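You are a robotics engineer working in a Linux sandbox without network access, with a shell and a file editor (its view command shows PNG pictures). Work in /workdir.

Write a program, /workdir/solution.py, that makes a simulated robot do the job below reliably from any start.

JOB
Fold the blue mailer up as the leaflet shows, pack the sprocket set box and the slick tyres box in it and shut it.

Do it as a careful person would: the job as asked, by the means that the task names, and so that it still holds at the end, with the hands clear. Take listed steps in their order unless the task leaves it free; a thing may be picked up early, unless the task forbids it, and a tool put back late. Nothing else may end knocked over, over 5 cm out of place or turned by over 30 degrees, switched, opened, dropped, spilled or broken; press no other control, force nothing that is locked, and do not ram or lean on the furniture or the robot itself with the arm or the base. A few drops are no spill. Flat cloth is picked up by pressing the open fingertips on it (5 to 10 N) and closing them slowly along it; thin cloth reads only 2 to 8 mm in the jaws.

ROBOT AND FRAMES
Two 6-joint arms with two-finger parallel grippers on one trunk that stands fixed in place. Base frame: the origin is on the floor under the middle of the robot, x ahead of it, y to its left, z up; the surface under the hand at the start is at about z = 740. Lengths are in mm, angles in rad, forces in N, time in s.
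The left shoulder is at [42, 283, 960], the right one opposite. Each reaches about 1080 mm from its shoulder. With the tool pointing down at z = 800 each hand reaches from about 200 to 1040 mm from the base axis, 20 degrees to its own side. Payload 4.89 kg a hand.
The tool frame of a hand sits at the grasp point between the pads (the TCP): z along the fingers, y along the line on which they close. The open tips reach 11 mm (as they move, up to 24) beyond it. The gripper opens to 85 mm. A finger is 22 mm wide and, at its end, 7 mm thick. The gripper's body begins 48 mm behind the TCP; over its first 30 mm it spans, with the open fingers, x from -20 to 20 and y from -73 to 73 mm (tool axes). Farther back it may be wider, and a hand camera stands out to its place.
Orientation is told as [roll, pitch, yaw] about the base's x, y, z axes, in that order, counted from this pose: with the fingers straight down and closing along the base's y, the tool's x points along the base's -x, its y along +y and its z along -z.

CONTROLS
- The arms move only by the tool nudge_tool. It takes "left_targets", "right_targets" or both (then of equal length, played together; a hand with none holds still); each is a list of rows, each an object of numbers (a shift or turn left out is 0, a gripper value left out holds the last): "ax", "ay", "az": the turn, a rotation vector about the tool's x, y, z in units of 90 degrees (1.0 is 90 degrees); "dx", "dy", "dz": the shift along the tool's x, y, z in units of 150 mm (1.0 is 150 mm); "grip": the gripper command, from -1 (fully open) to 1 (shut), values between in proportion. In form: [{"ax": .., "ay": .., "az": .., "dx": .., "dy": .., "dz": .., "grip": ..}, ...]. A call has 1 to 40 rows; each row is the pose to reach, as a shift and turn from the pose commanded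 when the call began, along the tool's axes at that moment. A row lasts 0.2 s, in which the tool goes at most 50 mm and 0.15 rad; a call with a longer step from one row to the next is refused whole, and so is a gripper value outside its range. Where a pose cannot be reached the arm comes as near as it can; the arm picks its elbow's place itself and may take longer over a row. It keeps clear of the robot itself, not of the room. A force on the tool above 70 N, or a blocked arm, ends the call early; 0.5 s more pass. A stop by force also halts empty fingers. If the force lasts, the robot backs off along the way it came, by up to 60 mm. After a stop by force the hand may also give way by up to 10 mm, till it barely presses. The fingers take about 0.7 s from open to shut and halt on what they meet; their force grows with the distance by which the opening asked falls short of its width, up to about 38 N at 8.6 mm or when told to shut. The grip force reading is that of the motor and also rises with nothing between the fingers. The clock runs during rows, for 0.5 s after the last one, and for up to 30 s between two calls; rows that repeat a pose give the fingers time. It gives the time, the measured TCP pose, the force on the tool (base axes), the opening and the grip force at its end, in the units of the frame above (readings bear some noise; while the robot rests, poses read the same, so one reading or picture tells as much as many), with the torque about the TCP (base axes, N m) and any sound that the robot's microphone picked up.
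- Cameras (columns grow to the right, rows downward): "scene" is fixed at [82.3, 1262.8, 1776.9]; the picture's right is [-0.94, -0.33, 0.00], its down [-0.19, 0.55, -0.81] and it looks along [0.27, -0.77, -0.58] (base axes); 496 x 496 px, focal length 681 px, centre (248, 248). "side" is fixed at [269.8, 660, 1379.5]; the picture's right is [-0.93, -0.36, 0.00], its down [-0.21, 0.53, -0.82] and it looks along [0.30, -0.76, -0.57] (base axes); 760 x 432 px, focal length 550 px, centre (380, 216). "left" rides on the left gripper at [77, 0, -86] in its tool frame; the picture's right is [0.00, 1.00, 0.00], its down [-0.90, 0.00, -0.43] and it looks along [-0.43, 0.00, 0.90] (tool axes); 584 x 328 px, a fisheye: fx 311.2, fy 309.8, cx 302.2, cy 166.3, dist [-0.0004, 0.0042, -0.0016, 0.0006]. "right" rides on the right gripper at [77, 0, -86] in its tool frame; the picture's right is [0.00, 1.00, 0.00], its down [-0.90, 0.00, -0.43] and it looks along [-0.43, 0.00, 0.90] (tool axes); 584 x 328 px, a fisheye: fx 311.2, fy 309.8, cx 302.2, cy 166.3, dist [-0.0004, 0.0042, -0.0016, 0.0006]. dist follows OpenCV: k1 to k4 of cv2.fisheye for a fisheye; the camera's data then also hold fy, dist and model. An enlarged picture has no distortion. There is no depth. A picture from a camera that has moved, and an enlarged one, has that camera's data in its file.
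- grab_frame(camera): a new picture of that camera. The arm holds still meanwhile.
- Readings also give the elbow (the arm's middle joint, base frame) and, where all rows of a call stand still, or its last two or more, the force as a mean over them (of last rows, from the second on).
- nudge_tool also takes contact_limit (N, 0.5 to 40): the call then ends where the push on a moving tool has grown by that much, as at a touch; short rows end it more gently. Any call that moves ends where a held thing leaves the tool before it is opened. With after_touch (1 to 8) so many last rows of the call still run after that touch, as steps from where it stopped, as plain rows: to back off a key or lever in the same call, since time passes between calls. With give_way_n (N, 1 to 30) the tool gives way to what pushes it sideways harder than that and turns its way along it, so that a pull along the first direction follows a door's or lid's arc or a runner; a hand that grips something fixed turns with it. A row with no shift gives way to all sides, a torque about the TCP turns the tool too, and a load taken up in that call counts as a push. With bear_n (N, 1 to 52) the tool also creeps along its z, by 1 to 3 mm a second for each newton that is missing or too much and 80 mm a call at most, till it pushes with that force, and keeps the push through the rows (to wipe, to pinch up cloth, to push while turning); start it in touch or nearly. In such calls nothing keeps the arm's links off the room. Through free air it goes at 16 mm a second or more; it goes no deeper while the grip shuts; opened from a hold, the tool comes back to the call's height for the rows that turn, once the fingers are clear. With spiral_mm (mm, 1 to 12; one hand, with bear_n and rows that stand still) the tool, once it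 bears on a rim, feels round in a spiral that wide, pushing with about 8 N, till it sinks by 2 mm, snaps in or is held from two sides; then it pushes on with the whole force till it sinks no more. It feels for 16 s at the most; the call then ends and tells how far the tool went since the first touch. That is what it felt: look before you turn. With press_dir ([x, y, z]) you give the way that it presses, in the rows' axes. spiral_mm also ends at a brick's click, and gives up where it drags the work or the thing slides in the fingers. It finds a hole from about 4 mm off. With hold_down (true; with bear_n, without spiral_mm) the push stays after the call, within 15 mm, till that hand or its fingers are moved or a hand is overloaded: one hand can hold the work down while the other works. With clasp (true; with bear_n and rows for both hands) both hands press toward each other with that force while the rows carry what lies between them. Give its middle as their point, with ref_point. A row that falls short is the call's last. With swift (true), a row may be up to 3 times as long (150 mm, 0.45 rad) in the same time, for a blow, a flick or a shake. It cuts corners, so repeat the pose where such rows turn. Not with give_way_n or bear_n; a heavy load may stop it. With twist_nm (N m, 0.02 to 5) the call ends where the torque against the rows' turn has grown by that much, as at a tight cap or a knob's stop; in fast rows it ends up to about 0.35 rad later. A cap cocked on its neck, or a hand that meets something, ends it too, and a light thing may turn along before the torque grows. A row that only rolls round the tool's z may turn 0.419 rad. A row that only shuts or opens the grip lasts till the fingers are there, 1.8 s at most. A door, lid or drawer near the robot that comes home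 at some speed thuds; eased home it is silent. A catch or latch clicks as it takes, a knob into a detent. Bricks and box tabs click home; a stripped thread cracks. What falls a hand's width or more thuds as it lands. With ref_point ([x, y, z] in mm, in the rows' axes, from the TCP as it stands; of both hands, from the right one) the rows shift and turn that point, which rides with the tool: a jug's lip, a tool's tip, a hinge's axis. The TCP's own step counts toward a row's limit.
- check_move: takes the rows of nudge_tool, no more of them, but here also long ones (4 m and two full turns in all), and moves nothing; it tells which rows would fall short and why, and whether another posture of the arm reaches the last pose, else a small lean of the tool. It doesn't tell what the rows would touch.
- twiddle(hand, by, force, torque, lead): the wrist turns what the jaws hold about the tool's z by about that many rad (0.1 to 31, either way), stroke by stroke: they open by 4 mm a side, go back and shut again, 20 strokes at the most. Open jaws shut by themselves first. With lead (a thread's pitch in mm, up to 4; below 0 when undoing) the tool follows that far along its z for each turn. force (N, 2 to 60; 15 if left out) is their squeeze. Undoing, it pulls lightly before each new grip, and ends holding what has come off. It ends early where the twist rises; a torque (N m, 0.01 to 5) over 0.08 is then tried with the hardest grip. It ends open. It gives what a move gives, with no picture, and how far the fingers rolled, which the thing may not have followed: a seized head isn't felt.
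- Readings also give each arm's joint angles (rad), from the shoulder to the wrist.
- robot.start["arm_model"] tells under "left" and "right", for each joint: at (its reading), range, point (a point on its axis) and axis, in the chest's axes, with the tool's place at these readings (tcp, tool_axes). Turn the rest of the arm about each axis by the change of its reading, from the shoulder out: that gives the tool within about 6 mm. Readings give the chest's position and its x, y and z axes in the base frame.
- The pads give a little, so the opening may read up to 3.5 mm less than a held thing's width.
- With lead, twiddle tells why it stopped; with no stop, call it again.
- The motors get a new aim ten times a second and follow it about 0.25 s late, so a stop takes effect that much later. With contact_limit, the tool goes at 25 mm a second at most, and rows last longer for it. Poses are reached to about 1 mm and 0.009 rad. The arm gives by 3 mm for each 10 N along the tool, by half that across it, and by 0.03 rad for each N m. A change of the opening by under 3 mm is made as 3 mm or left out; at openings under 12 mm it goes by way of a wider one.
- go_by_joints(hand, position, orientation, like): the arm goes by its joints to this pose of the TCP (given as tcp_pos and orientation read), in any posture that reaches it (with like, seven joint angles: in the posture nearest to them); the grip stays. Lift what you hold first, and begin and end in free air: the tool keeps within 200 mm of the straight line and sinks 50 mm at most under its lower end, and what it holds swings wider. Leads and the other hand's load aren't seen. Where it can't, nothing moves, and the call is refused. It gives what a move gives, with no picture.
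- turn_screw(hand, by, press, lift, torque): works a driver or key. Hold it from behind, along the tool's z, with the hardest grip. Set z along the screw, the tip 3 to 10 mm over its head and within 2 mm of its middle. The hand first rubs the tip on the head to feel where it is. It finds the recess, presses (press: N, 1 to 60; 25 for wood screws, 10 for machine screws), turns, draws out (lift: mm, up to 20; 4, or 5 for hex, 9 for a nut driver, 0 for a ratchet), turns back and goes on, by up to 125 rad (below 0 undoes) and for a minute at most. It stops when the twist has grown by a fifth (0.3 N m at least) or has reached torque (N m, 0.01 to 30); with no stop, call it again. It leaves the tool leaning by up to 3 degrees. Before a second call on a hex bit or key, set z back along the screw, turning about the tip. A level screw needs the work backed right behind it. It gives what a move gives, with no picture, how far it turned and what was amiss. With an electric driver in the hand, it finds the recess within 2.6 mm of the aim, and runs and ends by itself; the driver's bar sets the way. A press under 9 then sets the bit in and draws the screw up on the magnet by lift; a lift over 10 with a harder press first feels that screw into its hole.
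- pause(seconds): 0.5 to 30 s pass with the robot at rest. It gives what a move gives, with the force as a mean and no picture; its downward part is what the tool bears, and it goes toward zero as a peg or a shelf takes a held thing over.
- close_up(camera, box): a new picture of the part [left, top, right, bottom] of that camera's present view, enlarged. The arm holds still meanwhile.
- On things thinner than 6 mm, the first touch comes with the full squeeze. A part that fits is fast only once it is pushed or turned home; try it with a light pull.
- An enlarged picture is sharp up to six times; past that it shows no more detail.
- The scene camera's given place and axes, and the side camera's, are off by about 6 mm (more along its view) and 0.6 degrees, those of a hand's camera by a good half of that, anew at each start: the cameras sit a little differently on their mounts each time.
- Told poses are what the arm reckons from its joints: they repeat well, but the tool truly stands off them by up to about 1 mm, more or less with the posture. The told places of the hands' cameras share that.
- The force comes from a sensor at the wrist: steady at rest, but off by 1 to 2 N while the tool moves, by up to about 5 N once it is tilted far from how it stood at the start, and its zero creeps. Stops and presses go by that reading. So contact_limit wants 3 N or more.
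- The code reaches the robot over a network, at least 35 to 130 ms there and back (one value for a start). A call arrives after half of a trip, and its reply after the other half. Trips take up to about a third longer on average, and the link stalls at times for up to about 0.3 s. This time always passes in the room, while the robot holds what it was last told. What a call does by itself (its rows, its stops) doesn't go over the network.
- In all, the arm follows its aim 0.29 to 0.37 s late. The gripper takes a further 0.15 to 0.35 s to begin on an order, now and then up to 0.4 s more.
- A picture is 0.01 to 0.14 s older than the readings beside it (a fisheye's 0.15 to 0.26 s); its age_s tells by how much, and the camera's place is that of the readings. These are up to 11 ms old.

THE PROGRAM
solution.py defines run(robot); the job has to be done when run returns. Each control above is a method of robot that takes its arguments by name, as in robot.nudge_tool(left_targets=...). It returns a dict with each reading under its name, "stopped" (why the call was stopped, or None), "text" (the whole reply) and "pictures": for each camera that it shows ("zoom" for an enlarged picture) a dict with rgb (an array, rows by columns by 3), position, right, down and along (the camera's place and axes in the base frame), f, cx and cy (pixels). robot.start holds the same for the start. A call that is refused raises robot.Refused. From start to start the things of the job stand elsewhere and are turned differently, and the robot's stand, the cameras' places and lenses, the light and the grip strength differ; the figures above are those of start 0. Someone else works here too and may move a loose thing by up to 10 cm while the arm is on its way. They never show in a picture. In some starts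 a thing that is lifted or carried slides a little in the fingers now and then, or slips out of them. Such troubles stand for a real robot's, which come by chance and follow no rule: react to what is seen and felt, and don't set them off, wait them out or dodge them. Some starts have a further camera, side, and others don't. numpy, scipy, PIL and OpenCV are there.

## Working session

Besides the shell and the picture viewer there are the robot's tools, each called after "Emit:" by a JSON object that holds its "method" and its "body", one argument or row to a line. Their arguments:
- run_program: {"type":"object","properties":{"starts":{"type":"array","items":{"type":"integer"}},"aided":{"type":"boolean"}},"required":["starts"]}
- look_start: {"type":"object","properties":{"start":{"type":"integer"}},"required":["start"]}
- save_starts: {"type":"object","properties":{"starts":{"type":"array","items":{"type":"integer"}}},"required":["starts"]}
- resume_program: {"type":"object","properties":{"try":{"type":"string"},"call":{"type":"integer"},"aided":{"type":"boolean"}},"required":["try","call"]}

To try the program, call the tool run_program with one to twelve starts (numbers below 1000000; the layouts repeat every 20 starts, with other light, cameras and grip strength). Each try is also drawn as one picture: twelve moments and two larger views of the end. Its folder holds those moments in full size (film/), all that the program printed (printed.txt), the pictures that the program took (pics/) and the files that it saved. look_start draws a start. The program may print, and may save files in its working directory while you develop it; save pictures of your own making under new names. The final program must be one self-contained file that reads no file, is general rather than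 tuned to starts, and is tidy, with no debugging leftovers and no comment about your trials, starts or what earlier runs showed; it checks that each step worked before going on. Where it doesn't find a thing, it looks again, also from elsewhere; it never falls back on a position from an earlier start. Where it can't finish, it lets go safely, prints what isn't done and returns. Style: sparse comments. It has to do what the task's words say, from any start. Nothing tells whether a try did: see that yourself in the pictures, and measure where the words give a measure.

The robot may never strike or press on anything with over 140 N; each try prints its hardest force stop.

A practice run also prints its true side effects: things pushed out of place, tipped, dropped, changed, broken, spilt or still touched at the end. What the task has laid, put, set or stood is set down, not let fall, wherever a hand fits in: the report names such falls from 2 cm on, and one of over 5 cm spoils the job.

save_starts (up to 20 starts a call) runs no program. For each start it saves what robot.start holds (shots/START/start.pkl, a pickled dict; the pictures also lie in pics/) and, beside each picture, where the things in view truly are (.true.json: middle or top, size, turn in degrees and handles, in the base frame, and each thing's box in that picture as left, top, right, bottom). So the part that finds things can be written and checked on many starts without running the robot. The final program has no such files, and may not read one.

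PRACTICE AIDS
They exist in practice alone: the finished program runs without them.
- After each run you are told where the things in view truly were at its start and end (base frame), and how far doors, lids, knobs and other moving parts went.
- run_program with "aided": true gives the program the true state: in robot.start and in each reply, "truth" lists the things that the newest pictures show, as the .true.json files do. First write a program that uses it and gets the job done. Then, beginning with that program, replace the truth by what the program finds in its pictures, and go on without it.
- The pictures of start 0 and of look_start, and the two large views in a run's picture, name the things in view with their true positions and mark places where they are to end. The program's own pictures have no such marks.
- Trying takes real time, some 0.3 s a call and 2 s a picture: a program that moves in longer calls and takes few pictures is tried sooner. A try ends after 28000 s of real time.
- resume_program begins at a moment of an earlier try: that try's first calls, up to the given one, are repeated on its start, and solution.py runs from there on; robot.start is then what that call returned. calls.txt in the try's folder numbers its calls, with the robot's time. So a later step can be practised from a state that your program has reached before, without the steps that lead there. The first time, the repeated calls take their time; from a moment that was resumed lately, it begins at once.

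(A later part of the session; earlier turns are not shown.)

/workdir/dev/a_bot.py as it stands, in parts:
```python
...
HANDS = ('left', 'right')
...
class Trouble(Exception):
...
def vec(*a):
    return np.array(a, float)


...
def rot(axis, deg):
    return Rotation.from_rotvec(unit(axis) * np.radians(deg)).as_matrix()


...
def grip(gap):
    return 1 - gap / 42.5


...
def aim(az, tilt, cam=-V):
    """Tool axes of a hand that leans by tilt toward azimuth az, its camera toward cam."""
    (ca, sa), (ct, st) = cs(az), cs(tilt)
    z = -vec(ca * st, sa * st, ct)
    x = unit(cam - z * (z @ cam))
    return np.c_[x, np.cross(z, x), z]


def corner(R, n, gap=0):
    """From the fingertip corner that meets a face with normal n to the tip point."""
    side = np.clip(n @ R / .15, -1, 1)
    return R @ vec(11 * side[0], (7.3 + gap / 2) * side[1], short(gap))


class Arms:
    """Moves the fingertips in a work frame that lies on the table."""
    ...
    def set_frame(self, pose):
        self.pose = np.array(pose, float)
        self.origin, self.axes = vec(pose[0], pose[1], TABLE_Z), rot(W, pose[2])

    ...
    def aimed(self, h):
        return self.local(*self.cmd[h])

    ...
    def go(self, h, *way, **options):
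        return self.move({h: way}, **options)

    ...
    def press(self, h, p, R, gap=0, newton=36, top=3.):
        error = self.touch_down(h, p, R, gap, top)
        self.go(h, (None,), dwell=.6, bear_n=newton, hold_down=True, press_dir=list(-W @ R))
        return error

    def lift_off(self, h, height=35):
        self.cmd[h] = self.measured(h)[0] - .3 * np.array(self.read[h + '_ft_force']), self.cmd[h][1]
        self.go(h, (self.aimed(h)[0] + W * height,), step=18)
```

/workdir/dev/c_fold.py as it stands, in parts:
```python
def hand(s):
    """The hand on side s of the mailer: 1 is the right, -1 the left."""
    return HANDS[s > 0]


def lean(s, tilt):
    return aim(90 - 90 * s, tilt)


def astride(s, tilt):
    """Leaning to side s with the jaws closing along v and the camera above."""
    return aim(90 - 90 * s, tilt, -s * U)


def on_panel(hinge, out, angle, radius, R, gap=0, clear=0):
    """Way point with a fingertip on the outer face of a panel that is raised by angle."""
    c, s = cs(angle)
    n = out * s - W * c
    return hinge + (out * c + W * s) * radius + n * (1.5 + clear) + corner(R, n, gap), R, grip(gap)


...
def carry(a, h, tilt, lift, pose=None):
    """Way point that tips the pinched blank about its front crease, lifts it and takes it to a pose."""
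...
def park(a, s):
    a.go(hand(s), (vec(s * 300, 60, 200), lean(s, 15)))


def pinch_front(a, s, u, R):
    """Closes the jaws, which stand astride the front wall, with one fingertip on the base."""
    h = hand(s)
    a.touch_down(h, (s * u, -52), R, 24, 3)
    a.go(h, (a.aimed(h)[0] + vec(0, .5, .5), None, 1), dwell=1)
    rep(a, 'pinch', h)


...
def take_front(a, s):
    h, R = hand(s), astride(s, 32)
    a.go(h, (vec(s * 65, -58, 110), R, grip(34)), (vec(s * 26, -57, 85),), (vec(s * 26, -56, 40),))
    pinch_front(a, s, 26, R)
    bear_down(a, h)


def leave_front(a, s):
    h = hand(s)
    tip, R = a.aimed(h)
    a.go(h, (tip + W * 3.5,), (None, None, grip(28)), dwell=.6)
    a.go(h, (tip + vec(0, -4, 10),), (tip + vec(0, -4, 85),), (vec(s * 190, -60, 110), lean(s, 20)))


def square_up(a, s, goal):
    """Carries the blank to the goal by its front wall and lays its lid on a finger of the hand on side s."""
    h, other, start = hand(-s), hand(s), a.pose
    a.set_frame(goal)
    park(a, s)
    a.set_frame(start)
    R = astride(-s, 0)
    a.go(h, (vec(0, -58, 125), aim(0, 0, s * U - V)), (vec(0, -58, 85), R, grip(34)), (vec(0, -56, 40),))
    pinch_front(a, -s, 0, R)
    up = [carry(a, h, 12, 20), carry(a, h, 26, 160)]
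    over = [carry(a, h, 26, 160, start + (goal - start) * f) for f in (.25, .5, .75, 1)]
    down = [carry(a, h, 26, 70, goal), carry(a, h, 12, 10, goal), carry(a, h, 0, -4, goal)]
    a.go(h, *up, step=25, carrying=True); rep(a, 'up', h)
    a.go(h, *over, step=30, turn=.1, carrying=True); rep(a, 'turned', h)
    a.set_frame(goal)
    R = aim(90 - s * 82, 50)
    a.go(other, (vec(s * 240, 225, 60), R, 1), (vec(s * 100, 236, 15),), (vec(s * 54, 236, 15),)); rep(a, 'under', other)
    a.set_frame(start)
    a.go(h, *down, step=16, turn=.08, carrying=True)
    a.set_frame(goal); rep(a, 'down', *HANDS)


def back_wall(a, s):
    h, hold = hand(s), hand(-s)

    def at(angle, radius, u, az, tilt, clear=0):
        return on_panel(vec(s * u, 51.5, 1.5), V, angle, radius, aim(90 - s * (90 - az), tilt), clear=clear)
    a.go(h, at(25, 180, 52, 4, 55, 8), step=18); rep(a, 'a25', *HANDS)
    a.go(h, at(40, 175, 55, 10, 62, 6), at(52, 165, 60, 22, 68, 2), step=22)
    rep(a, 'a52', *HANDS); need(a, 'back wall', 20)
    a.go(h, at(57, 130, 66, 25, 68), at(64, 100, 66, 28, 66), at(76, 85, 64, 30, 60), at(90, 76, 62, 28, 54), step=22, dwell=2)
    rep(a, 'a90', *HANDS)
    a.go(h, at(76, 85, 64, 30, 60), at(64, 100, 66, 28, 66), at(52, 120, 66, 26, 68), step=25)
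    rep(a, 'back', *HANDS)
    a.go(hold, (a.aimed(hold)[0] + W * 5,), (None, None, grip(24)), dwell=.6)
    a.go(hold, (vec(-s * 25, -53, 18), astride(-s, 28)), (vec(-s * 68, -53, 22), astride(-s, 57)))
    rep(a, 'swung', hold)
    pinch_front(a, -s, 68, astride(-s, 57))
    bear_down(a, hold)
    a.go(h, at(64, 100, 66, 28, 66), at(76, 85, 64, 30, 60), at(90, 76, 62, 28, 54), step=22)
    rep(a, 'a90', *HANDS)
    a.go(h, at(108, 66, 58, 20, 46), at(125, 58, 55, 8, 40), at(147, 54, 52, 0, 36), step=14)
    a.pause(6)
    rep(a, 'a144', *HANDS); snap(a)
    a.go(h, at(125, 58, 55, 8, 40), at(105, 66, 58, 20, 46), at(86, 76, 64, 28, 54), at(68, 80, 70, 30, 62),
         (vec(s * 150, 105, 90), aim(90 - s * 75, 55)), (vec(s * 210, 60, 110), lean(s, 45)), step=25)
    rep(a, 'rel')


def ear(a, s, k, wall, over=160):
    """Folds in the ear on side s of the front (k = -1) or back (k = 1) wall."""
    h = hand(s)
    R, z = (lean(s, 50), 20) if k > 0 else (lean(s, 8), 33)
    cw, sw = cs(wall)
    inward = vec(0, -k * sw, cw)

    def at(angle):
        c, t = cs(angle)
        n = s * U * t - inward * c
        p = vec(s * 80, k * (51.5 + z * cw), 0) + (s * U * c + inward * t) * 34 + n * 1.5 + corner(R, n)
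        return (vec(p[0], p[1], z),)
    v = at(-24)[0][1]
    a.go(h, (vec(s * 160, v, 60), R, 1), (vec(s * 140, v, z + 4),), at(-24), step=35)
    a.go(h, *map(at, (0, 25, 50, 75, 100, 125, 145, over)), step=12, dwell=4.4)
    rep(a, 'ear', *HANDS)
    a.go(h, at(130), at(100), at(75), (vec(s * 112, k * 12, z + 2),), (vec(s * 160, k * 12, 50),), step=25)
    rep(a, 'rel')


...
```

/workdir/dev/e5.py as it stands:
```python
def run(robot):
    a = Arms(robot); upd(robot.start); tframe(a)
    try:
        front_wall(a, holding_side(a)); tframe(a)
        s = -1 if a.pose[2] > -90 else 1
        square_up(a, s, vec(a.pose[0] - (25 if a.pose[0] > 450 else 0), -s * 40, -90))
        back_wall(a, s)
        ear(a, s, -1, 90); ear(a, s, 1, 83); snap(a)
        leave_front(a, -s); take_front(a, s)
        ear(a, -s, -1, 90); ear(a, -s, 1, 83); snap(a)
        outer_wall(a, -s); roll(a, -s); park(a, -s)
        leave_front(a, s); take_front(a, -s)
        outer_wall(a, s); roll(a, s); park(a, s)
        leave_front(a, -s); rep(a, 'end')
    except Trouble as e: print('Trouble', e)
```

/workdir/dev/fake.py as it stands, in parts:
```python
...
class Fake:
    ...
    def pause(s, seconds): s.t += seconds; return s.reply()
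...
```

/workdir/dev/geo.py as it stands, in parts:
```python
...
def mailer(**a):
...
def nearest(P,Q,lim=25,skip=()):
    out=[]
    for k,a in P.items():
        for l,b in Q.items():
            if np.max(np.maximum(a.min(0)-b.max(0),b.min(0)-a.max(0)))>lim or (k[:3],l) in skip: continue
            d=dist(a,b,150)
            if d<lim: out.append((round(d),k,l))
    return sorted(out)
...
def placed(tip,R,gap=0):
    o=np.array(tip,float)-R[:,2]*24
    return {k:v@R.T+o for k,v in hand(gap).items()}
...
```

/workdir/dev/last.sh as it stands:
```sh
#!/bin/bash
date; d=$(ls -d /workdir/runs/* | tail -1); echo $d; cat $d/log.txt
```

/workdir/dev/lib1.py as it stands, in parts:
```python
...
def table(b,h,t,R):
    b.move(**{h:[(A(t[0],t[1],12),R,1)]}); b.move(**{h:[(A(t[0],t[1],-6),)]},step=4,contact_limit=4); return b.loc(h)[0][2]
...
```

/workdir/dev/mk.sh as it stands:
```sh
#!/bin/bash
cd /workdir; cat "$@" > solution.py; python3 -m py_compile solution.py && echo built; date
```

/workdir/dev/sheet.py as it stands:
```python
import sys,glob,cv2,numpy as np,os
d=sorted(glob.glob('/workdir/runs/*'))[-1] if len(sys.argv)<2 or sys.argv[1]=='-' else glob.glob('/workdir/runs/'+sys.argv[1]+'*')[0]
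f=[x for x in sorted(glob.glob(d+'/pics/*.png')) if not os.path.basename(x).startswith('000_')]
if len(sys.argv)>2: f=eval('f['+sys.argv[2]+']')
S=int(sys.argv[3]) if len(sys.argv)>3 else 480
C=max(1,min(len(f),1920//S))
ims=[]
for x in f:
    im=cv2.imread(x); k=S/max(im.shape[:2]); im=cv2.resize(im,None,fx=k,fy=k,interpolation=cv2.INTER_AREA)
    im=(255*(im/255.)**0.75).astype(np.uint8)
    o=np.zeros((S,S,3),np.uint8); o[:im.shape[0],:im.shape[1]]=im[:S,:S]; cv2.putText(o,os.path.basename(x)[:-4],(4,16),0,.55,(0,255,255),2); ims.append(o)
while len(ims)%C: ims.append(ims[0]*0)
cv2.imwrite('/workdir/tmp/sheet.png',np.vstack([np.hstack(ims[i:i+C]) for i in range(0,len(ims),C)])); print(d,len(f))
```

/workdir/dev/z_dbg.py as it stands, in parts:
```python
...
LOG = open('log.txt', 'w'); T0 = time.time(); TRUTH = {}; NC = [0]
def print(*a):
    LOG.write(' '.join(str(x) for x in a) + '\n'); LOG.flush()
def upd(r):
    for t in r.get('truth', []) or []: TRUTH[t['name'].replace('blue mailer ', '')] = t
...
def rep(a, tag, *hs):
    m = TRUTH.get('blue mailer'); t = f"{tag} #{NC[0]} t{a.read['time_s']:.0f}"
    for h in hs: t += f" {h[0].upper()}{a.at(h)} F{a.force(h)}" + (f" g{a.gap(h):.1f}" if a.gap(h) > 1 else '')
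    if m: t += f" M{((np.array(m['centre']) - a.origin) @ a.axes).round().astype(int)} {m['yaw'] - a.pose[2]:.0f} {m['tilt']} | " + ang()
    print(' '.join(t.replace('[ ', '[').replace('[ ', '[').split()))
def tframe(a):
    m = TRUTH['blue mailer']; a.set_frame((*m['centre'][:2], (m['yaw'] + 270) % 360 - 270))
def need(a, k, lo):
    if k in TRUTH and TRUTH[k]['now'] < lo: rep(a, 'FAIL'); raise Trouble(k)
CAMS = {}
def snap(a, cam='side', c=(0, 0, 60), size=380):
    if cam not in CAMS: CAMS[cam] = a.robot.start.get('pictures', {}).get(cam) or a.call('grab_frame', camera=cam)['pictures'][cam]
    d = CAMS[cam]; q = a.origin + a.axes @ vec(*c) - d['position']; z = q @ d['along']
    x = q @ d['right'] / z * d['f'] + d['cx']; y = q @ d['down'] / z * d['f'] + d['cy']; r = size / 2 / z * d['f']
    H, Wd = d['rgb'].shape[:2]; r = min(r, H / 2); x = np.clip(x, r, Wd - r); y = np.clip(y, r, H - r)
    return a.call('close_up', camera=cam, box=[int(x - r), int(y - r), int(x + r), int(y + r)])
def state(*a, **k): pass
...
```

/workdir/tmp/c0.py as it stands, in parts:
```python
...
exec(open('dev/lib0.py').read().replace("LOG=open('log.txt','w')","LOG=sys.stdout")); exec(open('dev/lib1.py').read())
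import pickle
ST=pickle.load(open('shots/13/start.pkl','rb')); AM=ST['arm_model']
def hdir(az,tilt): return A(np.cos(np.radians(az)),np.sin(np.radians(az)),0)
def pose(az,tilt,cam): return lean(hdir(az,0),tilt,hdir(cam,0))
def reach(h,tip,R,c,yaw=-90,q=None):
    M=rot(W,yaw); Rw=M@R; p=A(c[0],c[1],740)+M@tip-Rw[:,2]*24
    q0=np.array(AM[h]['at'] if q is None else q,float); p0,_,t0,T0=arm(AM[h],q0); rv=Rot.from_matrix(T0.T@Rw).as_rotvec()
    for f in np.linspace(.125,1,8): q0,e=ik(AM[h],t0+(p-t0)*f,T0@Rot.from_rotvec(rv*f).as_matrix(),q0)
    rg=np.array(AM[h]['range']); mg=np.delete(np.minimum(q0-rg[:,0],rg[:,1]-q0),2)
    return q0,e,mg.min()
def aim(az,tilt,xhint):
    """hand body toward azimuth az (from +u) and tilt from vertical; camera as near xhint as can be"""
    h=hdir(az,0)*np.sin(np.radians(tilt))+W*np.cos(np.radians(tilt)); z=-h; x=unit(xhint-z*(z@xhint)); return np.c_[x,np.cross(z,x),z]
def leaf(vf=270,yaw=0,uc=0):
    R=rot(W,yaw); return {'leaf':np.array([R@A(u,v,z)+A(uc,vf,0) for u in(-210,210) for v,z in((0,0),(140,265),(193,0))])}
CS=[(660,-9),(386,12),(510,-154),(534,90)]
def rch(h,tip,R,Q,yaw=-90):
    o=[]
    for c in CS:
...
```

View /workdir/runs/023_start13/film.png

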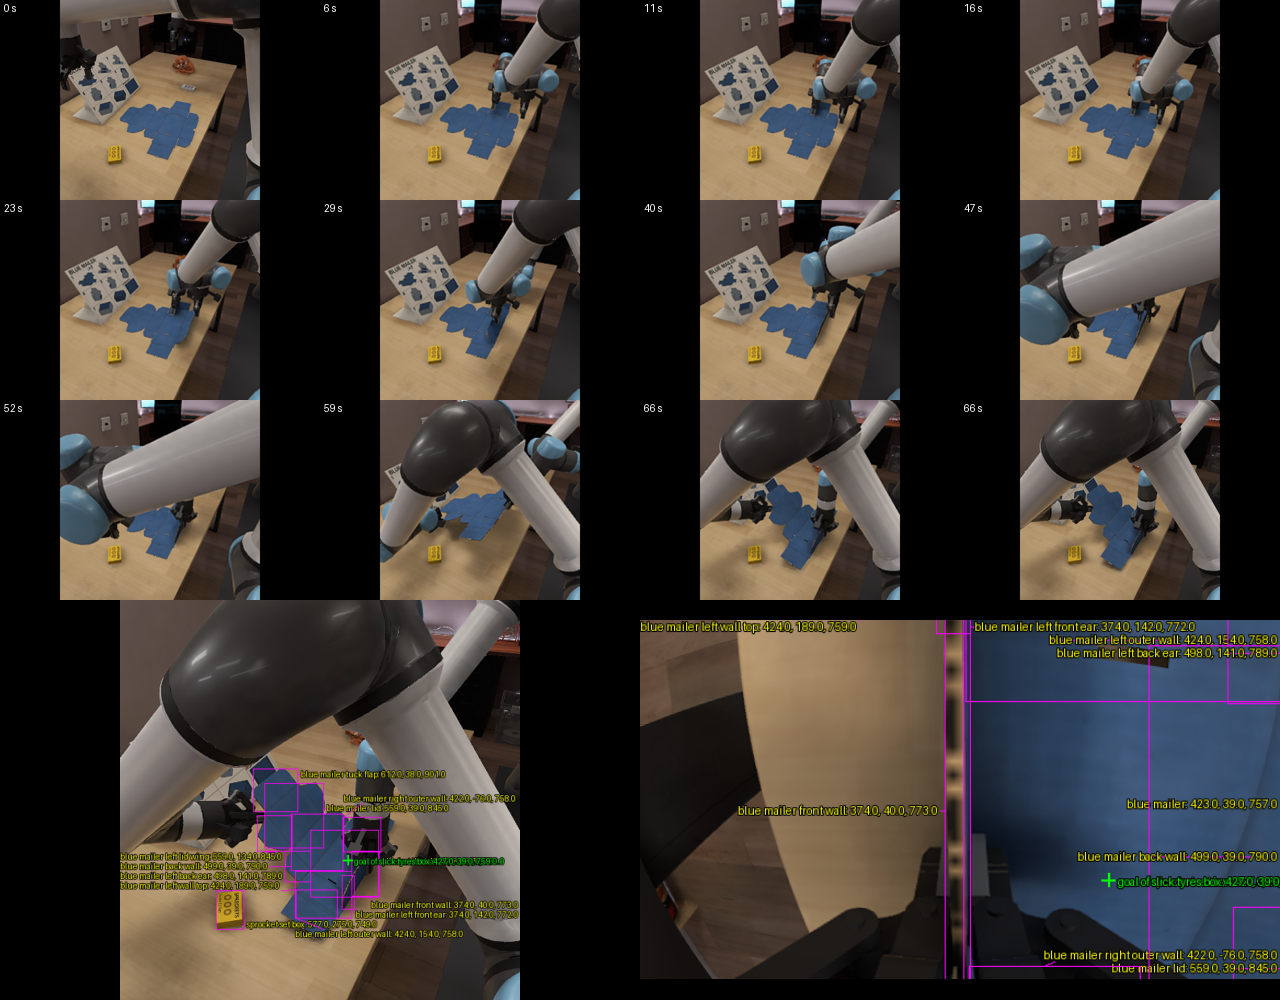

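```bash
cd /workdir && ls runs/023*/pics | head; python3 - <<'E'
s=open('dev/z_dbg.py').read()
s+='''
import pickle
RESUME = None
class Proxy:
    def __init__(s, robot):
        s.r, s.old, s.n = robot, [], 0
        if RESUME:
            with open(f'/workdir/runs/{RESUME[0]}/replies.pkl', 'rb') as f: s.old = [pickle.load(f) for _ in range(RESUME[1] + 1)]
        s.start = s.old[0] if s.old else robot.start; s.Refused = robot.Refused
        s.f = open('replies.pkl', 'wb'); pickle.dump(s.start, s.f); upd(s.start)
    def __getattr__(s, name):
        def f(**k):
            s.n += 1; QUIET[0] = s.n < len(s.old) - 1
            r = s.old[s.n] if s.n < len(s.old) else getattr(s.r, name)(**k)
            pickle.dump(r, s.f); s.f.flush()
            return r
        return f
'''
s=s.replace("def print(*a):\n","QUIET = [False]\ndef print(*a):\n    if QUIET[0]: return\n")
open('dev/z_dbg.py','w').write(s)
s=open('dev/e5.py').read()
s=s.replace("a = Arms(robot); upd(robot.start); tframe(a)","a = Arms(Proxy(robot)); tframe(a)")
open('dev/e5.py','w').write(s)
s=open('dev/c_fold.py').read()
s=s.replace("""    rep(a, 'a52', *HANDS); need(a, 'back wall', 20)
""","""    rep(a, 'a52', *HANDS)
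    a.go(hold, (vec(0, -53, 12),), (vec(0, -41, 22), None, grip(34)), step=6, dwell=.6); rep(a, 'open', *HANDS)
    a.go(hold, (vec(0, -41, 2),), step=5)
    a.go(hold, (None,), dwell=.6, bear_n=25, hold_down=True); rep(a, 'flat', *HANDS); need(a, 'back wall', 20)
""")
s=s.replace("""    a.go(hold, (a.aimed(hold)[0] + W * 5,), (None, None, grip(24)), dwell=.6)
""","""    a.lift_off(hold, 14)
    a.go(hold, (vec(0, -53, 14), None, grip(24)), dwell=.4)
""")
open('dev/c_fold.py','w').write(s)
E
cat > dev/rs.sh <<'E'
#!/bin/bash
# dev/rs.sh TRY CALL : make solution.py replay that try's replies up to CALL
cd /workdir; sed -i "s/^RESUME = .*/RESUME = ('$1', $2)/" solution.py; grep -n '^RESUME' solution.py
E
chmod +x dev/rs.sh
dev/mk.sh dev/a_bot.py dev/z_dbg.py dev/c_fold.py dev/e5.py && time python3 dev/fake.py 12 13
```

```text
000_left.json
000_left.png
000_right.json
000_right.png
000_scene.json
000_scene.png
000_side.json
000_side.png
built
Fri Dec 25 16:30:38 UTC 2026
== 12 t241 under: lE9(plug/leaf); swung: rJ0.23(q3); pinch: rJ0.23(q3); a90: rJ0.24(q3); ear: lJ0.22(q3); ear: lE13(drv+/sproc); pinch: rJ0.19(q3) lJ0.16(q3); ear: LR19(cam/drv+); tip: lJ0.21(q3); down: rE11(cou-/slick) lJ0.22(q3); r90: LR28(cam/cou+); down: LR26(cam/cou+); pinch: lJ0.23(q3); tip: lJ0.24(q3); r90: LR28(cou-/cam); down: LR26(cou-/cam)
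== 13 t238 ear: LR19(cam/drv+); r90: LR28(cam/cou+); down: LR26(cam/cou+); r90: LR28(cou-/cam); down: LR26(cou-/cam)
real	0m7.319s
user	0m13.350s
sys	0m0.164s
```

```bash
cd /workdir && cat > tmp/chk.py <<'E'
import sys; sys.path.insert(0,'/workdir/dev')
from geo import *
exec(open('/workdir/dev/a_bot.py').read()); exec(open('/workdir/dev/c_fold.py').read())
for tilt in (57,62,66):
  for bw,l in ((120,5),(135,5),(141,0),(141,8),(141,15)):
    H=placed((68,-51.5,13),astride(1,tilt),3); M=mailer(FW=90,BW=bw,L=l); M.pop('FW'); M.pop('base'); M.pop('RFE')
    print(tilt,bw,l,nearest(H,M,15)[:4])
E
python3 tmp/chk.py
```

```text
57 120 5 [(6, 'pad+', 'ROW'), (6, 'pad-', 'ROW'), (14, 'spr+', 'ROW')]
57 135 5 [(4, 'cou+', 'RLW'), (4, 'spr+', 'RLW'), (6, 'pad+', 'ROW'), (6, 'pad-', 'ROW')]
57 141 0 [(0, 'cou+', 'RLW'), (0, 'spr+', 'RLW'), (3, 'fol+', 'RLW'), (6, 'pad+', 'ROW')]
57 141 8 [(0, 'cou+', 'RLW'), (0, 'fol+', 'RLW'), (0, 'spr+', 'RLW'), (1, 'spr-', 'RLW')]
57 141 15 [(0, 'cou+', 'RLW'), (0, 'fol+', 'RLW'), (0, 'spr+', 'RLW'), (0, 'spr-', 'RLW')]
62 120 5 [(5, 'pad+', 'ROW'), (5, 'pad-', 'ROW'), (11, 'spr+', 'ROW'), (12, 'spr-', 'ROW')]
62 135 5 [(5, 'pad+', 'ROW'), (5, 'pad-', 'ROW'), (9, 'spr+', 'RLW'), (10, 'cou+', 'RLW')]
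62 141 0 [(2, 'spr+', 'RLW'), (5, 'cou+', 'RLW'), (5, 'pad+', 'ROW'), (5, 'pad-', 'ROW')]
62 141 8 [(0, 'spr+', 'RLW'), (2, 'fol+', 'RLW'), (3, 'cou+', 'RLW'), (5, 'pad+', 'ROW')]
62 141 15 [(0, 'cou+', 'RLW'), (0, 'fol+', 'RLW'), (0, 'spr+', 'RLW'), (0, 'spr-', 'RLW')]
66 120 5 [(4, 'pad+', 'ROW'), (4, 'pad-', 'ROW'), (7, 'plug', 'RIW'), (8, 'spr+', 'ROW')]
66 135 5 [(4, 'pad+', 'ROW'), (4, 'pad-', 'ROW'), (7, 'plug', 'RIW'), (8, 'spr+', 'ROW')]
66 141 0 [(4, 'pad+', 'ROW'), (4, 'pad-', 'ROW'), (7, 'plug', 'RIW'), (8, 'spr+', 'RLW')]
66 141 8 [(2, 'spr+', 'RLW'), (4, 'pad+', 'ROW'), (4, 'pad-', 'ROW'), (6, 'cou+', 'RLW')]
66 141 15 [(0, 'spr+', 'RLW'), (3, 'fol+', 'RLW'), (4, 'cou+', 'RLW'), (4, 'pad+', 'ROW')]
```

Emit:
{"method": "run_program", "body": {
  "starts": [13],
  "aided": true
}}

```text
start 13: the program ran to its end; ended at 198 s after 80 calls; force stops 0; side effects: spares mailer is still touched; spares mailer front is still touched; spares mailer left front ear is still touched; picture: runs/024_start13/film.png
truly, at the start (base frame, mm): blue mailer middle [451.0, -15.0, 741.0], turned -83.0 degrees; sprocket set box middle [577.0, 275.0, 749.0], turned 129.0 degrees; blue mailer inside top [455.0, -14.0, 743.0], turned -83.0 degrees; slick tyres box middle [509.0, -392.0, 749.0], turned 1.0 degrees; blue mailer right inner wall middle [474.0, -197.0, 741.0], turned to -0.0 degrees (shut 90.0, open 0.0); blue mailer right wall top middle [469.0, -163.0, 741.0], turned to -0.0 degrees (shut 90.0, open 0.0); blue mailer right back ear middle [544.0, -106.0, 741.0], turned to 0.0 degrees (shut 90.0, open 0.0); blue mailer left lid wing middle [602.0, 100.0, 741.0], turned to 0.0 degrees (shut 90.0, open 0.0); blue mailer right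 outer wall middle [465.0, -129.0, 741.0], turned to -0.0 degrees (shut 90.0, open 0.0); blue mailer right lid wing middle [626.0, -88.0, 741.0], turned to 0.0 degrees (shut 90.0, open 0.0); blue mailer left back ear middle [519.0, 97.0, 741.0], turned to 0.0 degrees (shut 90.0, open 0.0); blue mailer right front ear middle [383.0, -127.0, 741.0], turned to -0.0 degrees (shut 90.0, open 0.0); blue mailer tuck flap middle [691.0, 16.0, 741.0], turned to -0.0 degrees (shut 90.0, open 0.0); blue mailer left inner wall middle [428.0, 168.0, 741.0], turned to -0.0 degrees (shut 90.0, open 0.0); blue mailer left wall top middle [432.0, 134.0, 741.0], turned to -0.0 degrees (shut 90.0, open 0.0); blue mailer lid middle [614.0, 6.0, 741.0], turned to -0.0 degrees (shut 90.0, open 0.0)
truly, at the end (base frame, mm): blue mailer middle [429.0, 5.0, 742.0], turned -90.0 degrees; sprocket set box middle [577.0, 275.0, 749.0], turned 129.0 degrees; blue mailer inside top [433.0, 5.0, 743.0], turned -90.0 degrees; slick tyres box middle [509.0, -392.0, 749.0], turned 1.0 degrees; blue mailer left front ear middle [378.0, 108.0, 771.0], turned to -0.2 degrees (shut 90.0, open 0.0); blue mailer left outer wall middle [430.0, 120.0, 742.0], turned to 1.0 degrees (shut 90.0, open 0.0); blue mailer front wall middle [378.0, 6.0, 773.0], turned to 90.3 degrees (shut 90.0, open 0.0); blue mailer right front ear middle [383.0, -96.0, 772.0], turned to 14.0 degrees (shut 90.0, open 0.0); blue mailer left wall top middle [430.0, 155.0, 742.0], turned to 1.2 degrees (shut 90.0, open 0.0); blue mailer right outer wall middle [429.0, -110.0, 742.0], turned to -0.9 degrees (shut 90.0, open 0.0); blue mailer back wall middle [507.0, 5.0, 760.0], turned to 35.6 degrees (shut 90.0, open 0.0); blue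 mailer right back ear middle [506.0, -97.0, 759.0], turned to -1.4 degrees (shut 90.0, open 0.0); blue mailer left inner wall middle [430.0, 189.0, 744.0], turned to 1.2 degrees (shut 90.0, open 0.0); blue mailer left back ear middle [505.0, 108.0, 759.0], turned to 1.0 degrees (shut 90.0, open 0.0); blue mailer right wall top middle [429.0, -144.0, 742.0], turned to 1.3 degrees (shut 90.0, open 0.0); blue mailer lid middle [573.0, 6.0, 807.0], turned to -0.8 degrees (shut 90.0, open 0.0)
truly, parts that move: blue mailer right inner wall turns from 90 (shut) to 0 (open) degrees: -0 at the start, -0.1 to 14.8 on the way, 1.9 at the end; blue mailer right wall top turns from 90 (shut) to 0 (open) degrees: -0 at the start, -0.3 to 12 on the way, 1.3 at the end; blue mailer right back ear turns from 90 (shut) to 0 (open) degrees: 0 at the start, -2.9 to 0.1 on the way, -1.4 at the end; blue mailer left lid wing turns from 90 (shut) to 0 (open) degrees: 0 at the start, 0 to 4.4 on the way, 1.2 at the end; blue mailer right outer wall turns from 90 (shut) to 0 (open) degrees: -0 at the start, -35.4 to 3 on the way, -0.9 at the end; blue mailer right lid wing turns from 90 (shut) to 0 (open) degrees: 0 at the start, -50.8 to 0 on the way, -26.1 at the end; blue mailer left back ear turns from 90 (shut) to 0 (open) degrees: 0 at the start, -1.7 to 1.1 on the way, 1 at the end; blue mailer right front ear turns from 90 (shut) to 0 (open) degrees: -0 at the start, -13.1 to 14 on the way, 14 at the end
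```

```bash
cd /workdir && dev/last.sh
```

```text
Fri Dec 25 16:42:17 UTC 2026
/workdir/runs/024_start13
bear #9 t16 L[51.6 -123.4 -0.1] F[0.9 -12.4 2.1] R[62. 23.7 7. ] F[0. -1.3 35. ] M[-1 2 1] 0 0 |
a48 #10 t23 L[52. -104.3 44.7] F[-3. -12. 7.1] M[0 3 1] 0 0 | FW45
off #11 t25 L[40.5 -129.7 18.7] F[-0.4 0. 0.8] M[0 3 1] 0 0 | FW21
over #13 t34 L[-18.1 -22.8 31.2] F[3.9 -5.4 6.6] R[62.3 25. 7. ] F[-0.5 2. 34.3] M[-1 4 1] -1 0 | FW141 LFE-13 RFE-13
rel #14 t36 M[-1 4 1] -1 0 | FW82 LFE-0 RFE-0
pinch #21 t52 R[-0.5 -54.1 3.4] F[0.2 -1.1 -0.5] g2.9 M[0 -3 2] 0 0 | FW90
up #22 t55 R[0. -55.4 161.9] F[0.7 -0.5 -0.5] g2.9 M[0 -6 146] 0 15 | FW49
turned #23 t56 R[-63.9 -73.8 162.6] F[0.4 -1.7 -0.4] g2.9 M[-58 -24 147] -6 15 |
under #24 t59 L[-54.5 237.1 15.5] F[-0.3 0.8 1.3] M[0 -5 147] 0 15 |
down #25 t63 L[-54.3 237. 15.6] F[-0.5 0.4 0.7] R[-0.8 -53.9 3.8] F[2.6 -0.3 7.4] g3.2 M[0 -3 6] 0 5 | FW95 BW3 L2 LOW1 ROW1
a25 #26 t64 L[-56.1 230.8 62.7] F[-1. 0.8 0.5] R[-0.9 -53.9 3.7] F[2.7 -1.9 8.9] g3.2 M[0 -4 11] 0 11 | FW101 BW6 L5
a52 #27 t66 L[-59.9 168.1 121.8] F[-0.4 4.1 1.2] R[-1. -54. 3.7] F[1.5 -2.8 8.6] g3.2 M[0 -5 16] 0 16 | FW106 BW20 L12 LOW2 ROW2
open #28 t68 L[-59.7 167.6 121.4] F[-0.2 2.5 0.6] R[-0.8 -40.8 21.8] F[0.7 -1.9 -1.8] g33.9 M[0 8 28] 2 29 | FW99 BW8 L2 LOW-0 ROW1
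flat #30 t72 L[-59.3 167.2 121.2] F[0.2 2.2 -1.1] R[-1.2 -37.2 6.2] F[3.8 2.3 21.4] g35.5 M[0 14 17] 2 18 | FW90 BW23 L9 LOW3 ROW3
   ! 31 ['stopped in row 2 (right hand): the held thing left the tool; the commanded pose is now the measured one']
a90 #32 t77 L[-58.8 63.9 75.3] F[-0.1 3.2 0.5] R[-1.4 -35.7 0.4] F[1.6 5.1 23.5] g36.0 M[0 16 1] 2 0 | FW82 BW100 L3 LOW1 ROW1
back #33 t78 L[-65.3 136.9 86.6] F[0.9 0.8 0.1] R[-1.4 -35.6 0.2] F[1.8 5.9 25. ] g36.0 M[0 16 1] 2 0 | BW57 L2
swung #36 t83 R[68.2 -56.5 25.3] F[-7.5 -4.2 25.5] g24.3 M[24 3 6] 7 3 | FW74 BW47 L1 ROW3 RWT2
pinch #39 t88 R[68.7 -54.5 27.7] F[1.4 3.1 9.6] g3.2 M[31 -3 6] 0 3 | FW88 LLW1 RFE7
a90 #41 t90 L[-59.8 63.4 75.2] F[-0.1 2.3 0.8] R[68.8 -54.7 27.4] F[-1.1 0.1 20.9] g3.2 M[31 -4 6] 0 3 | FW90 BW80 LLW4 RBE-3
a144 #43 t99 L[-47.8 18.9 44.3] F[0.7 3.6 15.5] R[72. -52.5 27.3] F[15. 0.3 24.1] g2.9 M[37 0 1] -1 0 | FW88 BW137 L-7 LBE-2 LWT1 LLW1 RFE8 ROW1 RLW-50
rel #45 t103 M[36 -2 2] 0 0 | BW77 L-1 RBE-1 RLW-26
ear #47 t113 L[-56.1 -27.2 33.8] F[-0.3 0.4 0.4] R[70.6 -54.1 27.6] F[5.1 1.3 22.7] g3.2 M[35 -2 2] 0 0 | LBE1
rel #48 t116 M[35 -3 2] 0 0 |
ear #50 t126 L[-53.2 29.8 20.6] F[0.1 0.2 1. ] R[70.2 -54.3 27.6] F[4.1 0.8 22.8] g3.2 M[35 -3 2] 0 1 |
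rel #51 t129 M[34 -3 2] 0 1 |
pinch #58 t145 L[-26.1 -51.6 8.8] F[0.2 0.7 1.4] g2.9 M[33 0 2] 0 0 | FW90 BW74 RFE0
ear #61 t156 L[-29. -48. 8.8] F[-6.2 7.6 7.7] g9.9 R[57.1 -29.6 32.1] F[6.6 -8.5 2. ] M[14 18 1] 17 0 | FW98 BW70 LFE3
rel #62 t158 M[33 1 2] 1 0 | FW90 LFE1 RFE14
ear #64 t169 L[-26.2 -50.9 8.6] F[1.6 0.8 11.7] g3.2 R[51.6 30.2 19.3] F[2.3 0.3 1. ] M[34 1 2] 0 0 | BW32
rel #65 t171 M[34 1 2] 0 0 |
tip #67 t173 L[-28.3 -50.9 34.8] F[0.3 0.9 0.7] g3.2 M[33 0 27] 0 13 | FW80 LOW3 LWT2 LIW2 ROW-2 RWT-0
down #69 t177 L[-25.9 -51.3 8.3] F[0.4 -0.9 14.4] g2.9 R[189.2 0.2 11.4] F[1. -0.2 1.6] M[35 0 2] 0 0 | FW90 BW36 LFE-0 LOW1 LWT1 RWT1 RIW2
a45 #70 t178 L[-25.9 -51.2 8.3] F[1. -0.6 14.6] g2.9 R[165. 2.5 68.8] F[1.3 -0.2 0.5] M[35 0 2] 0 0 |
a92 #71 t180 L[-25.9 -51.2 8.3] F[1.6 -0.8 14. ] g2.9 R[88.2 0.5 105.9] F[0.4 -0.6 0. ] M[35 0 2] 0 0 | ROW-1
r90 #73 t185 R[65.5 0.7 60.6] F[0.6 -1.4 -0.3] g60.5 M[35 0 2] 0 0 |
down #74 t188 R[62. 0.4 26.8] F[0.2 -1.6 -0.6] g45.1 M[35 0 2] 0 0 |
g14 #75 t190 R[77. 0.6 15.9] F[0.2 -1.7 -1.1] g14.4 M[35 0 2] 0 0 |
shut #76 t192 R[79. 0.5 15.9] F[0.6 -1.2 -1. ] M[35 0 2] 0 0 |
open #77 t193 R[79. 0.3 15.4] F[0.4 -1.8 -0.9] g25.9 M[35 0 2] 0 0 |
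away #78 t196 R[77.9 0.8 78.8] F[-0.6 -1.2 -0.8] M[35 0 2] 0 0 |
Trouble felt nothing under the fingers
```

```bash
cd /workdir && cat runs/021*/log.txt | cut -c1-200 | tail -22; python3 dev/sheet.py - '0:12' 450
```

```text
bear #9 t17 L[50.9 -123.1 0.1] F[-0.3 -12.5 0.3] R[62.9 24.3 6.6] F[-3.3 2.1 35.4] M[0 3 1] 0 0 |
a48 #10 t23 L[51.7 -104.6 44.5] F[-3.5 -11.3 6.8] M[1 3 1] 0 0 | FW45
off #11 t25 L[41.3 -130.3 18. ] F[-0.3 -0.5 -0.3] M[1 3 1] 0 0 | FW21
over #13 t35 L[-17.7 -23.6 31.2] F[4.1 -5.7 5.3] R[63. 25.2 6.6] F[-3.3 4.3 34.8] M[1 5 1] -1 0 | FW141 LFE-12 RFE-12
rel #14 t38 M[1 5 1] -1 0 | FW82 LFE-0 RFE-0
pinch #19 t50 L[1.7 -53. 13.5] F[0.5 0.2 0.4] g2.8 M[-1 1 2] 0 0 |
up #20 t52 L[1.2 -58.3 57.3] F[0.8 -0.1 -0.2] g2.8 M[-1 -1 40] 0 8 | FW52
turned #21 t55 L[-33.4 -48.4 57. ] F[0. 0.6 -1.1] g2.8 M[8 -9 39] -49 9 |
down #22 t58 L[-29.9 -45.5 13.6] F[-0.9 -0.2 -0.2] g2.8 M[9 -9 2] -49 0 | FW82
free #24 t64 L[-129.2 -38.7 149.8] F[0.2 -0.5 -0.1] g34.0 M[-1 1 2] 0 0 |
take #30 t76 L[-67.9 -50.5 12.2] F[-0.6 -2.4 10.4] g2.8 M[-1 1 2] 0 0 | FW90
   ! 32 ["left hand out of reach, approached as far as the arm can: row 4 (row 4: the arm would meet the robot's body; short by 7.0 mm and 0.087 rad)"]
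Trouble a pose is out of reach
/workdir/runs/024_start13 3
```

View /workdir/runs/024_start13/film.png

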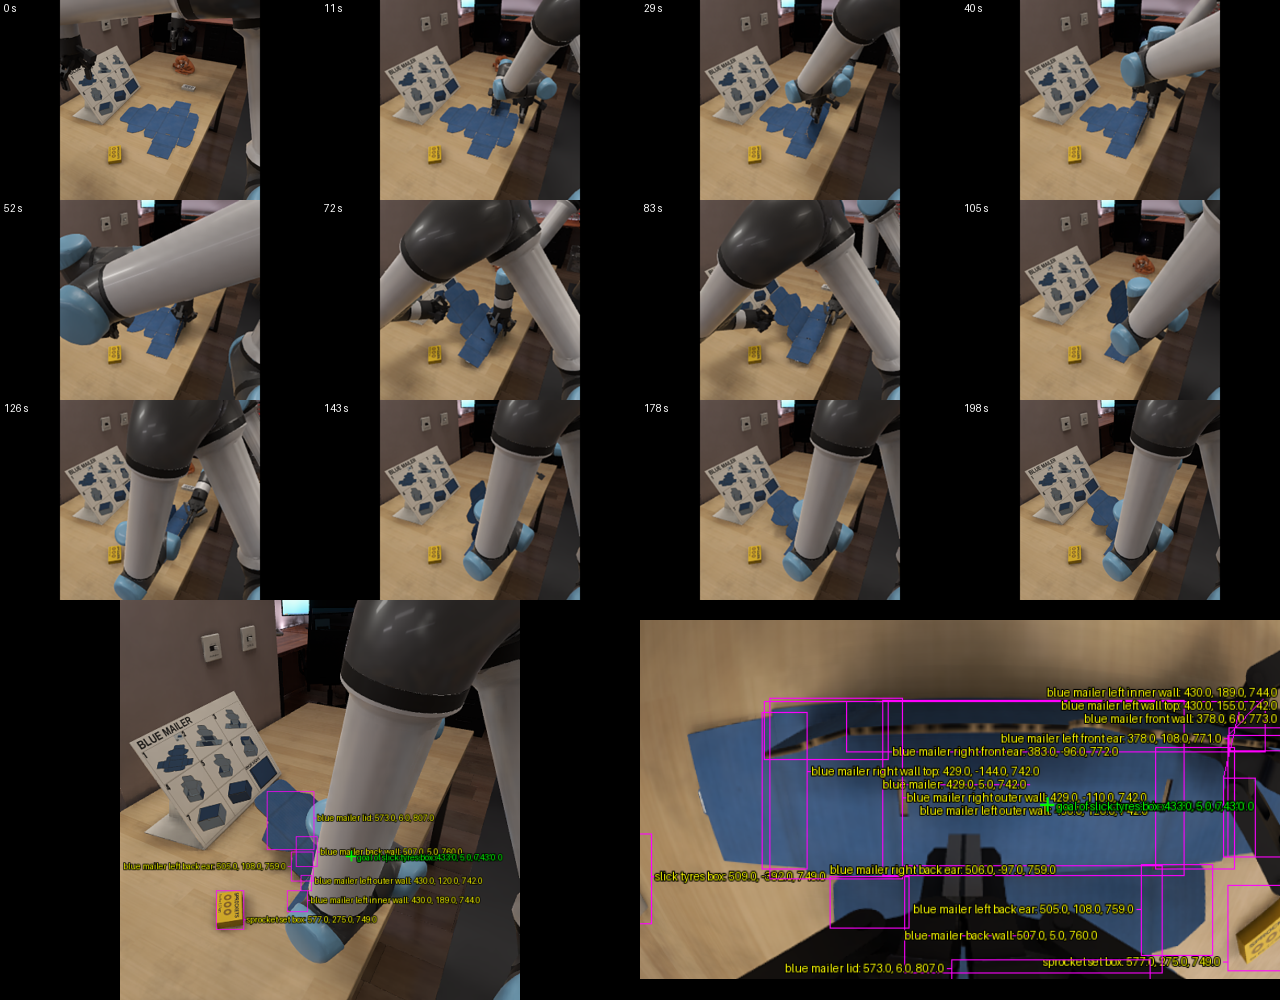

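```bash
cd /workdir
python3 - <<'E'
s=open('dev/c_fold.py').read()
i=s.index('def square_up'); j=s.index('def ear(')
s=s[:i]+'''def square_up(a, s, goal, lift):
    """The hand on side -s takes the blank to the goal by its front wall and keeps hold of it."""
    h, start = hand(-s), a.pose
    a.set_frame(goal)
    park(a, s)
    a.set_frame(start)
    R, tilt = astride(-s, 0), min(26, lift / 3)
    a.go(h, (vec(0, -58, 125), aim(0, 0, s * U - V)), (vec(0, -58, 85), R, grip(34)), (vec(0, -56, 40),))
    pinch_front(a, -s, 0, R)
    way = [carry(a, h, 8, 15)] + [carry(a, h, tilt, lift, start + (goal - start) * f) for f in (0, .25, .5, .75, 1)]
    a.go(h, *way, carry(a, h, 8, 15, goal), carry(a, h, 0, 0, goal), step=22, turn=.1, carrying=True)
    a.set_frame(goal); rep(a, 'down', h)


def crease_back(a, s):
    """Tips the base up while the back wall is held flat, so that the lid stands off the table."""
    h, hold, hinge = hand(-s), hand(s), vec(0, 51.5, 1.5)
    tip, R = a.aimed(h)
    foot = vec(0, tip[1], 1.5)

    def at(angle):
        turn = rot(U, -angle * .37)
        return hinge + rot(U, -angle) @ (foot - hinge) + turn @ (tip - foot), turn @ R
    leaning = astride(s, 42)
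    a.go(hold, (vec(s * 150, 88, 120), leaning, 1), (vec(s * 62, 88, 40),)); rep(a, 'near', hold)
    a.press(hold, (s * 58, 88), leaning, newton=30)
    state(a, dict(FW=0), skip=('FW', 'RFE', 'LFE', 'base'), touch=('BW',))
    a.go(h, *map(at, range(10, 61, 10)), step=14, dwell=4, carrying=True); rep(a, 'tipped', *HANDS); snap(a)
    state(a)
    a.go(h, *map(at, range(50, -1, -10)), step=20, carrying=True); rep(a, 'flat', *HANDS)
    leave_front(a, -s); rep(a, 'left', h)


def back_wall(a, s):
    h, hold = hand(s), hand(-s)

    def at(angle, radius, u, az, tilt, clear=0):
        return on_panel(vec(s * u, 51.5, 1.5), V, angle, radius, aim(90 - s * (90 - az), tilt), clear=clear)
    R = astride(-s, 45)
    a.go(hold, (vec(-s * 150, 0, 50), R, grip(66)))
    a.press(hold, (-s * 144, 0), R, 66, 30); rep(a, 'held', hold)
    tip = a.at(h)
    a.lift_off(h, 12)
    R = aim(90 - s * 82, 50)
    a.go(h, (tip + vec(0, -10, 45),), (vec(s * 200, 110, 90),), (vec(s * 220, 215, 60), R), (vec(s * 110, 230, 18),), (vec(s * 54, 230, 18),))
    rep(a, 'under', *HANDS); need(a, 'back wall', 12)
    a.go(h, at(25, 180, 52, 4, 55, 8), at(40, 175, 55, 10, 62, 6), at(52, 165, 60, 22, 68, 2), step=22)
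    rep(a, 'a52', *HANDS); need(a, 'back wall', 35)
    a.go(h, at(57, 130, 66, 25, 68), at(64, 100, 66, 28, 66), at(76, 85, 64, 30, 60), at(90, 76, 62, 28, 54), step=18)
    rep(a, 'a90', *HANDS)
    a.go(h, at(108, 66, 58, 20, 46), at(125, 58, 55, 8, 40), at(147, 54, 52, 0, 36), step=10)
    a.pause(6)
    rep(a, 'a144', *HANDS); snap(a)
    a.go(h, at(125, 58, 55, 8, 40), at(105, 66, 58, 20, 46), at(86, 76, 64, 28, 54), at(68, 80, 70, 30, 62),
         (vec(s * 150, 105, 90), aim(90 - s * 75, 55)), (vec(s * 210, 60, 110), lean(s, 45)), step=25)
    rep(a, 'rel')
    a.lift_off(hold, 90); rep(a, 'off')


'''+s[j:]
open('dev/c_fold.py','w').write(s)
s=open('dev/e5.py').read()
s=s.replace("""-s * 40, -90))
        back_wall(a, s)
""","""-s * 40, -90), 40 if abs(a.pose[2] + 90) < 45 else 110)
        crease_back(a, s); back_wall(a, s); take_front(a, -s)
""")
s=s.replace("ear(a, s, 1, 83); snap(a)\n        leave","ear(a, s, 1, 83); snap(a); need(a, ('left', 'right')[s > 0] + ' back ear', 60)\n        leave")
open('dev/e5.py','w').write(s)
s=open('dev/z_dbg.py').read()
s=s.replace("def need(a, k, lo):\n","def need(a, k, lo):\n    m = TRUTH['blue mailer']\n    if np.linalg.norm((np.array(m['centre']) - a.origin)[:2]) > 12: rep(a, 'FAIL'); raise Trouble('moved')\n")
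open('dev/z_dbg.py','w').write(s)
E
dev/mk.sh dev/a_bot.py dev/z_dbg.py dev/c_fold.py dev/e5.py && time python3 dev/fake.py 12 13 14 17 15 2
```

```text
built
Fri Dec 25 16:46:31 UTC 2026
== 12 t259 ear: lJ0.22(q3) LR19(drv-/cam); ear: lE13(drv+/sproc); pinch: lJ0.16(q3); ear: LR19(cam/drv+); tip: lJ0.21(q3); down: rE11(cou-/slick) lJ0.22(q3); r90: LR28(cam/cou+); down: LR26(cam/cou+); pinch: lJ0.23(q3); tip: lJ0.24(q3); r90: LR28(cou-/cam); down: LR26(cou-/cam)
== 13 t255 ear: LR19(drv-/cam); ear: LR19(cam/drv+); r90: LR28(cam/cou+); down: LR26(cam/cou+); r90: LR28(cou-/cam); down: LR26(cou-/cam)
== 14 t254 ear: LR19(cam/drv+); ear: rE9(drv-/slick); rel: rE14(cou-/slick); ear: LR19(drv-/cam); r90: LR28(cou-/cam); down: LR26(cou-/cam); down: rE9(fol-/slick); r90: LR28(cam/cou+); down: LR26(cam/cou+)
== 17 t262 ear: LR19(drv-/cam); ear: lE9(cou+/sproc); rel: lE10(drv+/sproc); ear: LR19(cam/drv+); r90: LR28(cam/cou+); down: LR26(cam/cou+); r90: LR28(cou-/cam); down: LR26(cou-/cam)
== 15 t262 ear: LR19(cam/drv+); ear: LR19(drv-/cam); r90: LR28(cou-/cam); down: LR26(cou-/cam); r90: LR28(cam/cou+); down: LR26(cam/cou+)
== 2 t259 ear: LR19(cam/drv+); ear: LR19(drv-/cam); down: lE6(cou+/sproc); r90: LR28(cou-/cam); down: LR26(cou-/cam); r90: LR28(cam/cou+); down: LR26(cam/cou+)
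real	0m24.147s
user	0m43.896s
sys	0m0.246s
```

```bash
cd /workdir && cat > tmp/chk.py <<'E'
import sys; sys.path.insert(0,'/workdir/dev')
from geo import *
exec(open('/workdir/dev/a_bot.py').read()); exec(open('/workdir/dev/c_fold.py').read())
R=astride(1,42); H=placed(vec(58,88,3)+corner(R,W)*W,R,0)
M=mailer(FW=52); o=vec(0,51.5,1.5)
M={k:((v-o)@rot(U,-60).T+o) for k,v in M.items() if k in('base','FW','RFE','ROW','RIW','RWT')}
print(nearest(H,M,30)[:4])
R=astride(1,45); H=placed(vec(144,0,3)+corner(R,W,66)*W,R,66)
for bw in (90,105,120,135,141):
  M=mailer(FW=82,BW=bw,L=8); [M.pop(k) for k in ('ROW','RIW','RWT','base')]
  print(bw,nearest(H,M,30)[:3])
for bw in (12,20,28):
  for tip in ((220,215,60),(165,222,39),(110,230,18),(54,230,18)):
    print(bw,tip,nearest(placed(tip,aim(8,50)),mailer(FW=82,BW=bw),10)[:2])
E
python3 tmp/chk.py; sed -i "/state(a/d" dev/c_fold.py; dev/mk.sh dev/a_bot.py dev/z_dbg.py dev/c_fold.py dev/e5.py
```

```text
[(9, 'cou-', 'ROW'), (9, 'drv-', 'ROW'), (21, 'cou-', 'RWT'), (22, 'drv-', 'RWT')]
90 [(17, 'pad+', 'RBE'), (18, 'pad-', 'RFE')]
105 [(15, 'pad+', 'RBE'), (18, 'pad-', 'RFE')]
120 [(14, 'pad+', 'RBE'), (18, 'pad-', 'RFE')]
135 [(14, 'pad+', 'RBE'), (18, 'pad-', 'RFE')]
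141 [(14, 'pad+', 'RBE'), (18, 'pad-', 'RFE')]
12 (220, 215, 60) []
12 (165, 222, 39) []
12 (110, 230, 18) []
12 (54, 230, 18) [(0, 'pad+', 'TF'), (4, 'fol+', 'TF')]
20 (220, 215, 60) []
20 (165, 222, 39) []
20 (110, 230, 18) []
20 (54, 230, 18) [(3, 'cou+', 'TF'), (3, 'fol+', 'TF')]
28 (220, 215, 60) []
28 (165, 222, 39) []
28 (110, 230, 18) []
28 (54, 230, 18) [(8, 'cou+', 'TF')]
built
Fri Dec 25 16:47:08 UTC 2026
```

```bash
cd /workdir && sed -i 's/(vec(s \* 110, 230, 18),), (vec(s \* 54, 230, 18),))/(vec(s * 110, 230, 15),), (vec(s * 56, 230, 15),))/' dev/c_fold.py && grep -n '230, 15' dev/c_fold.py | cut -c1-60; dev/mk.sh dev/a_bot.py dev/z_dbg.py dev/c_fold.py dev/e5.py
```

```text
141:    a.go(h, (tip + vec(0, -10, 45),), (vec(s * 200, 110,
built
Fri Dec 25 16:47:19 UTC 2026
```

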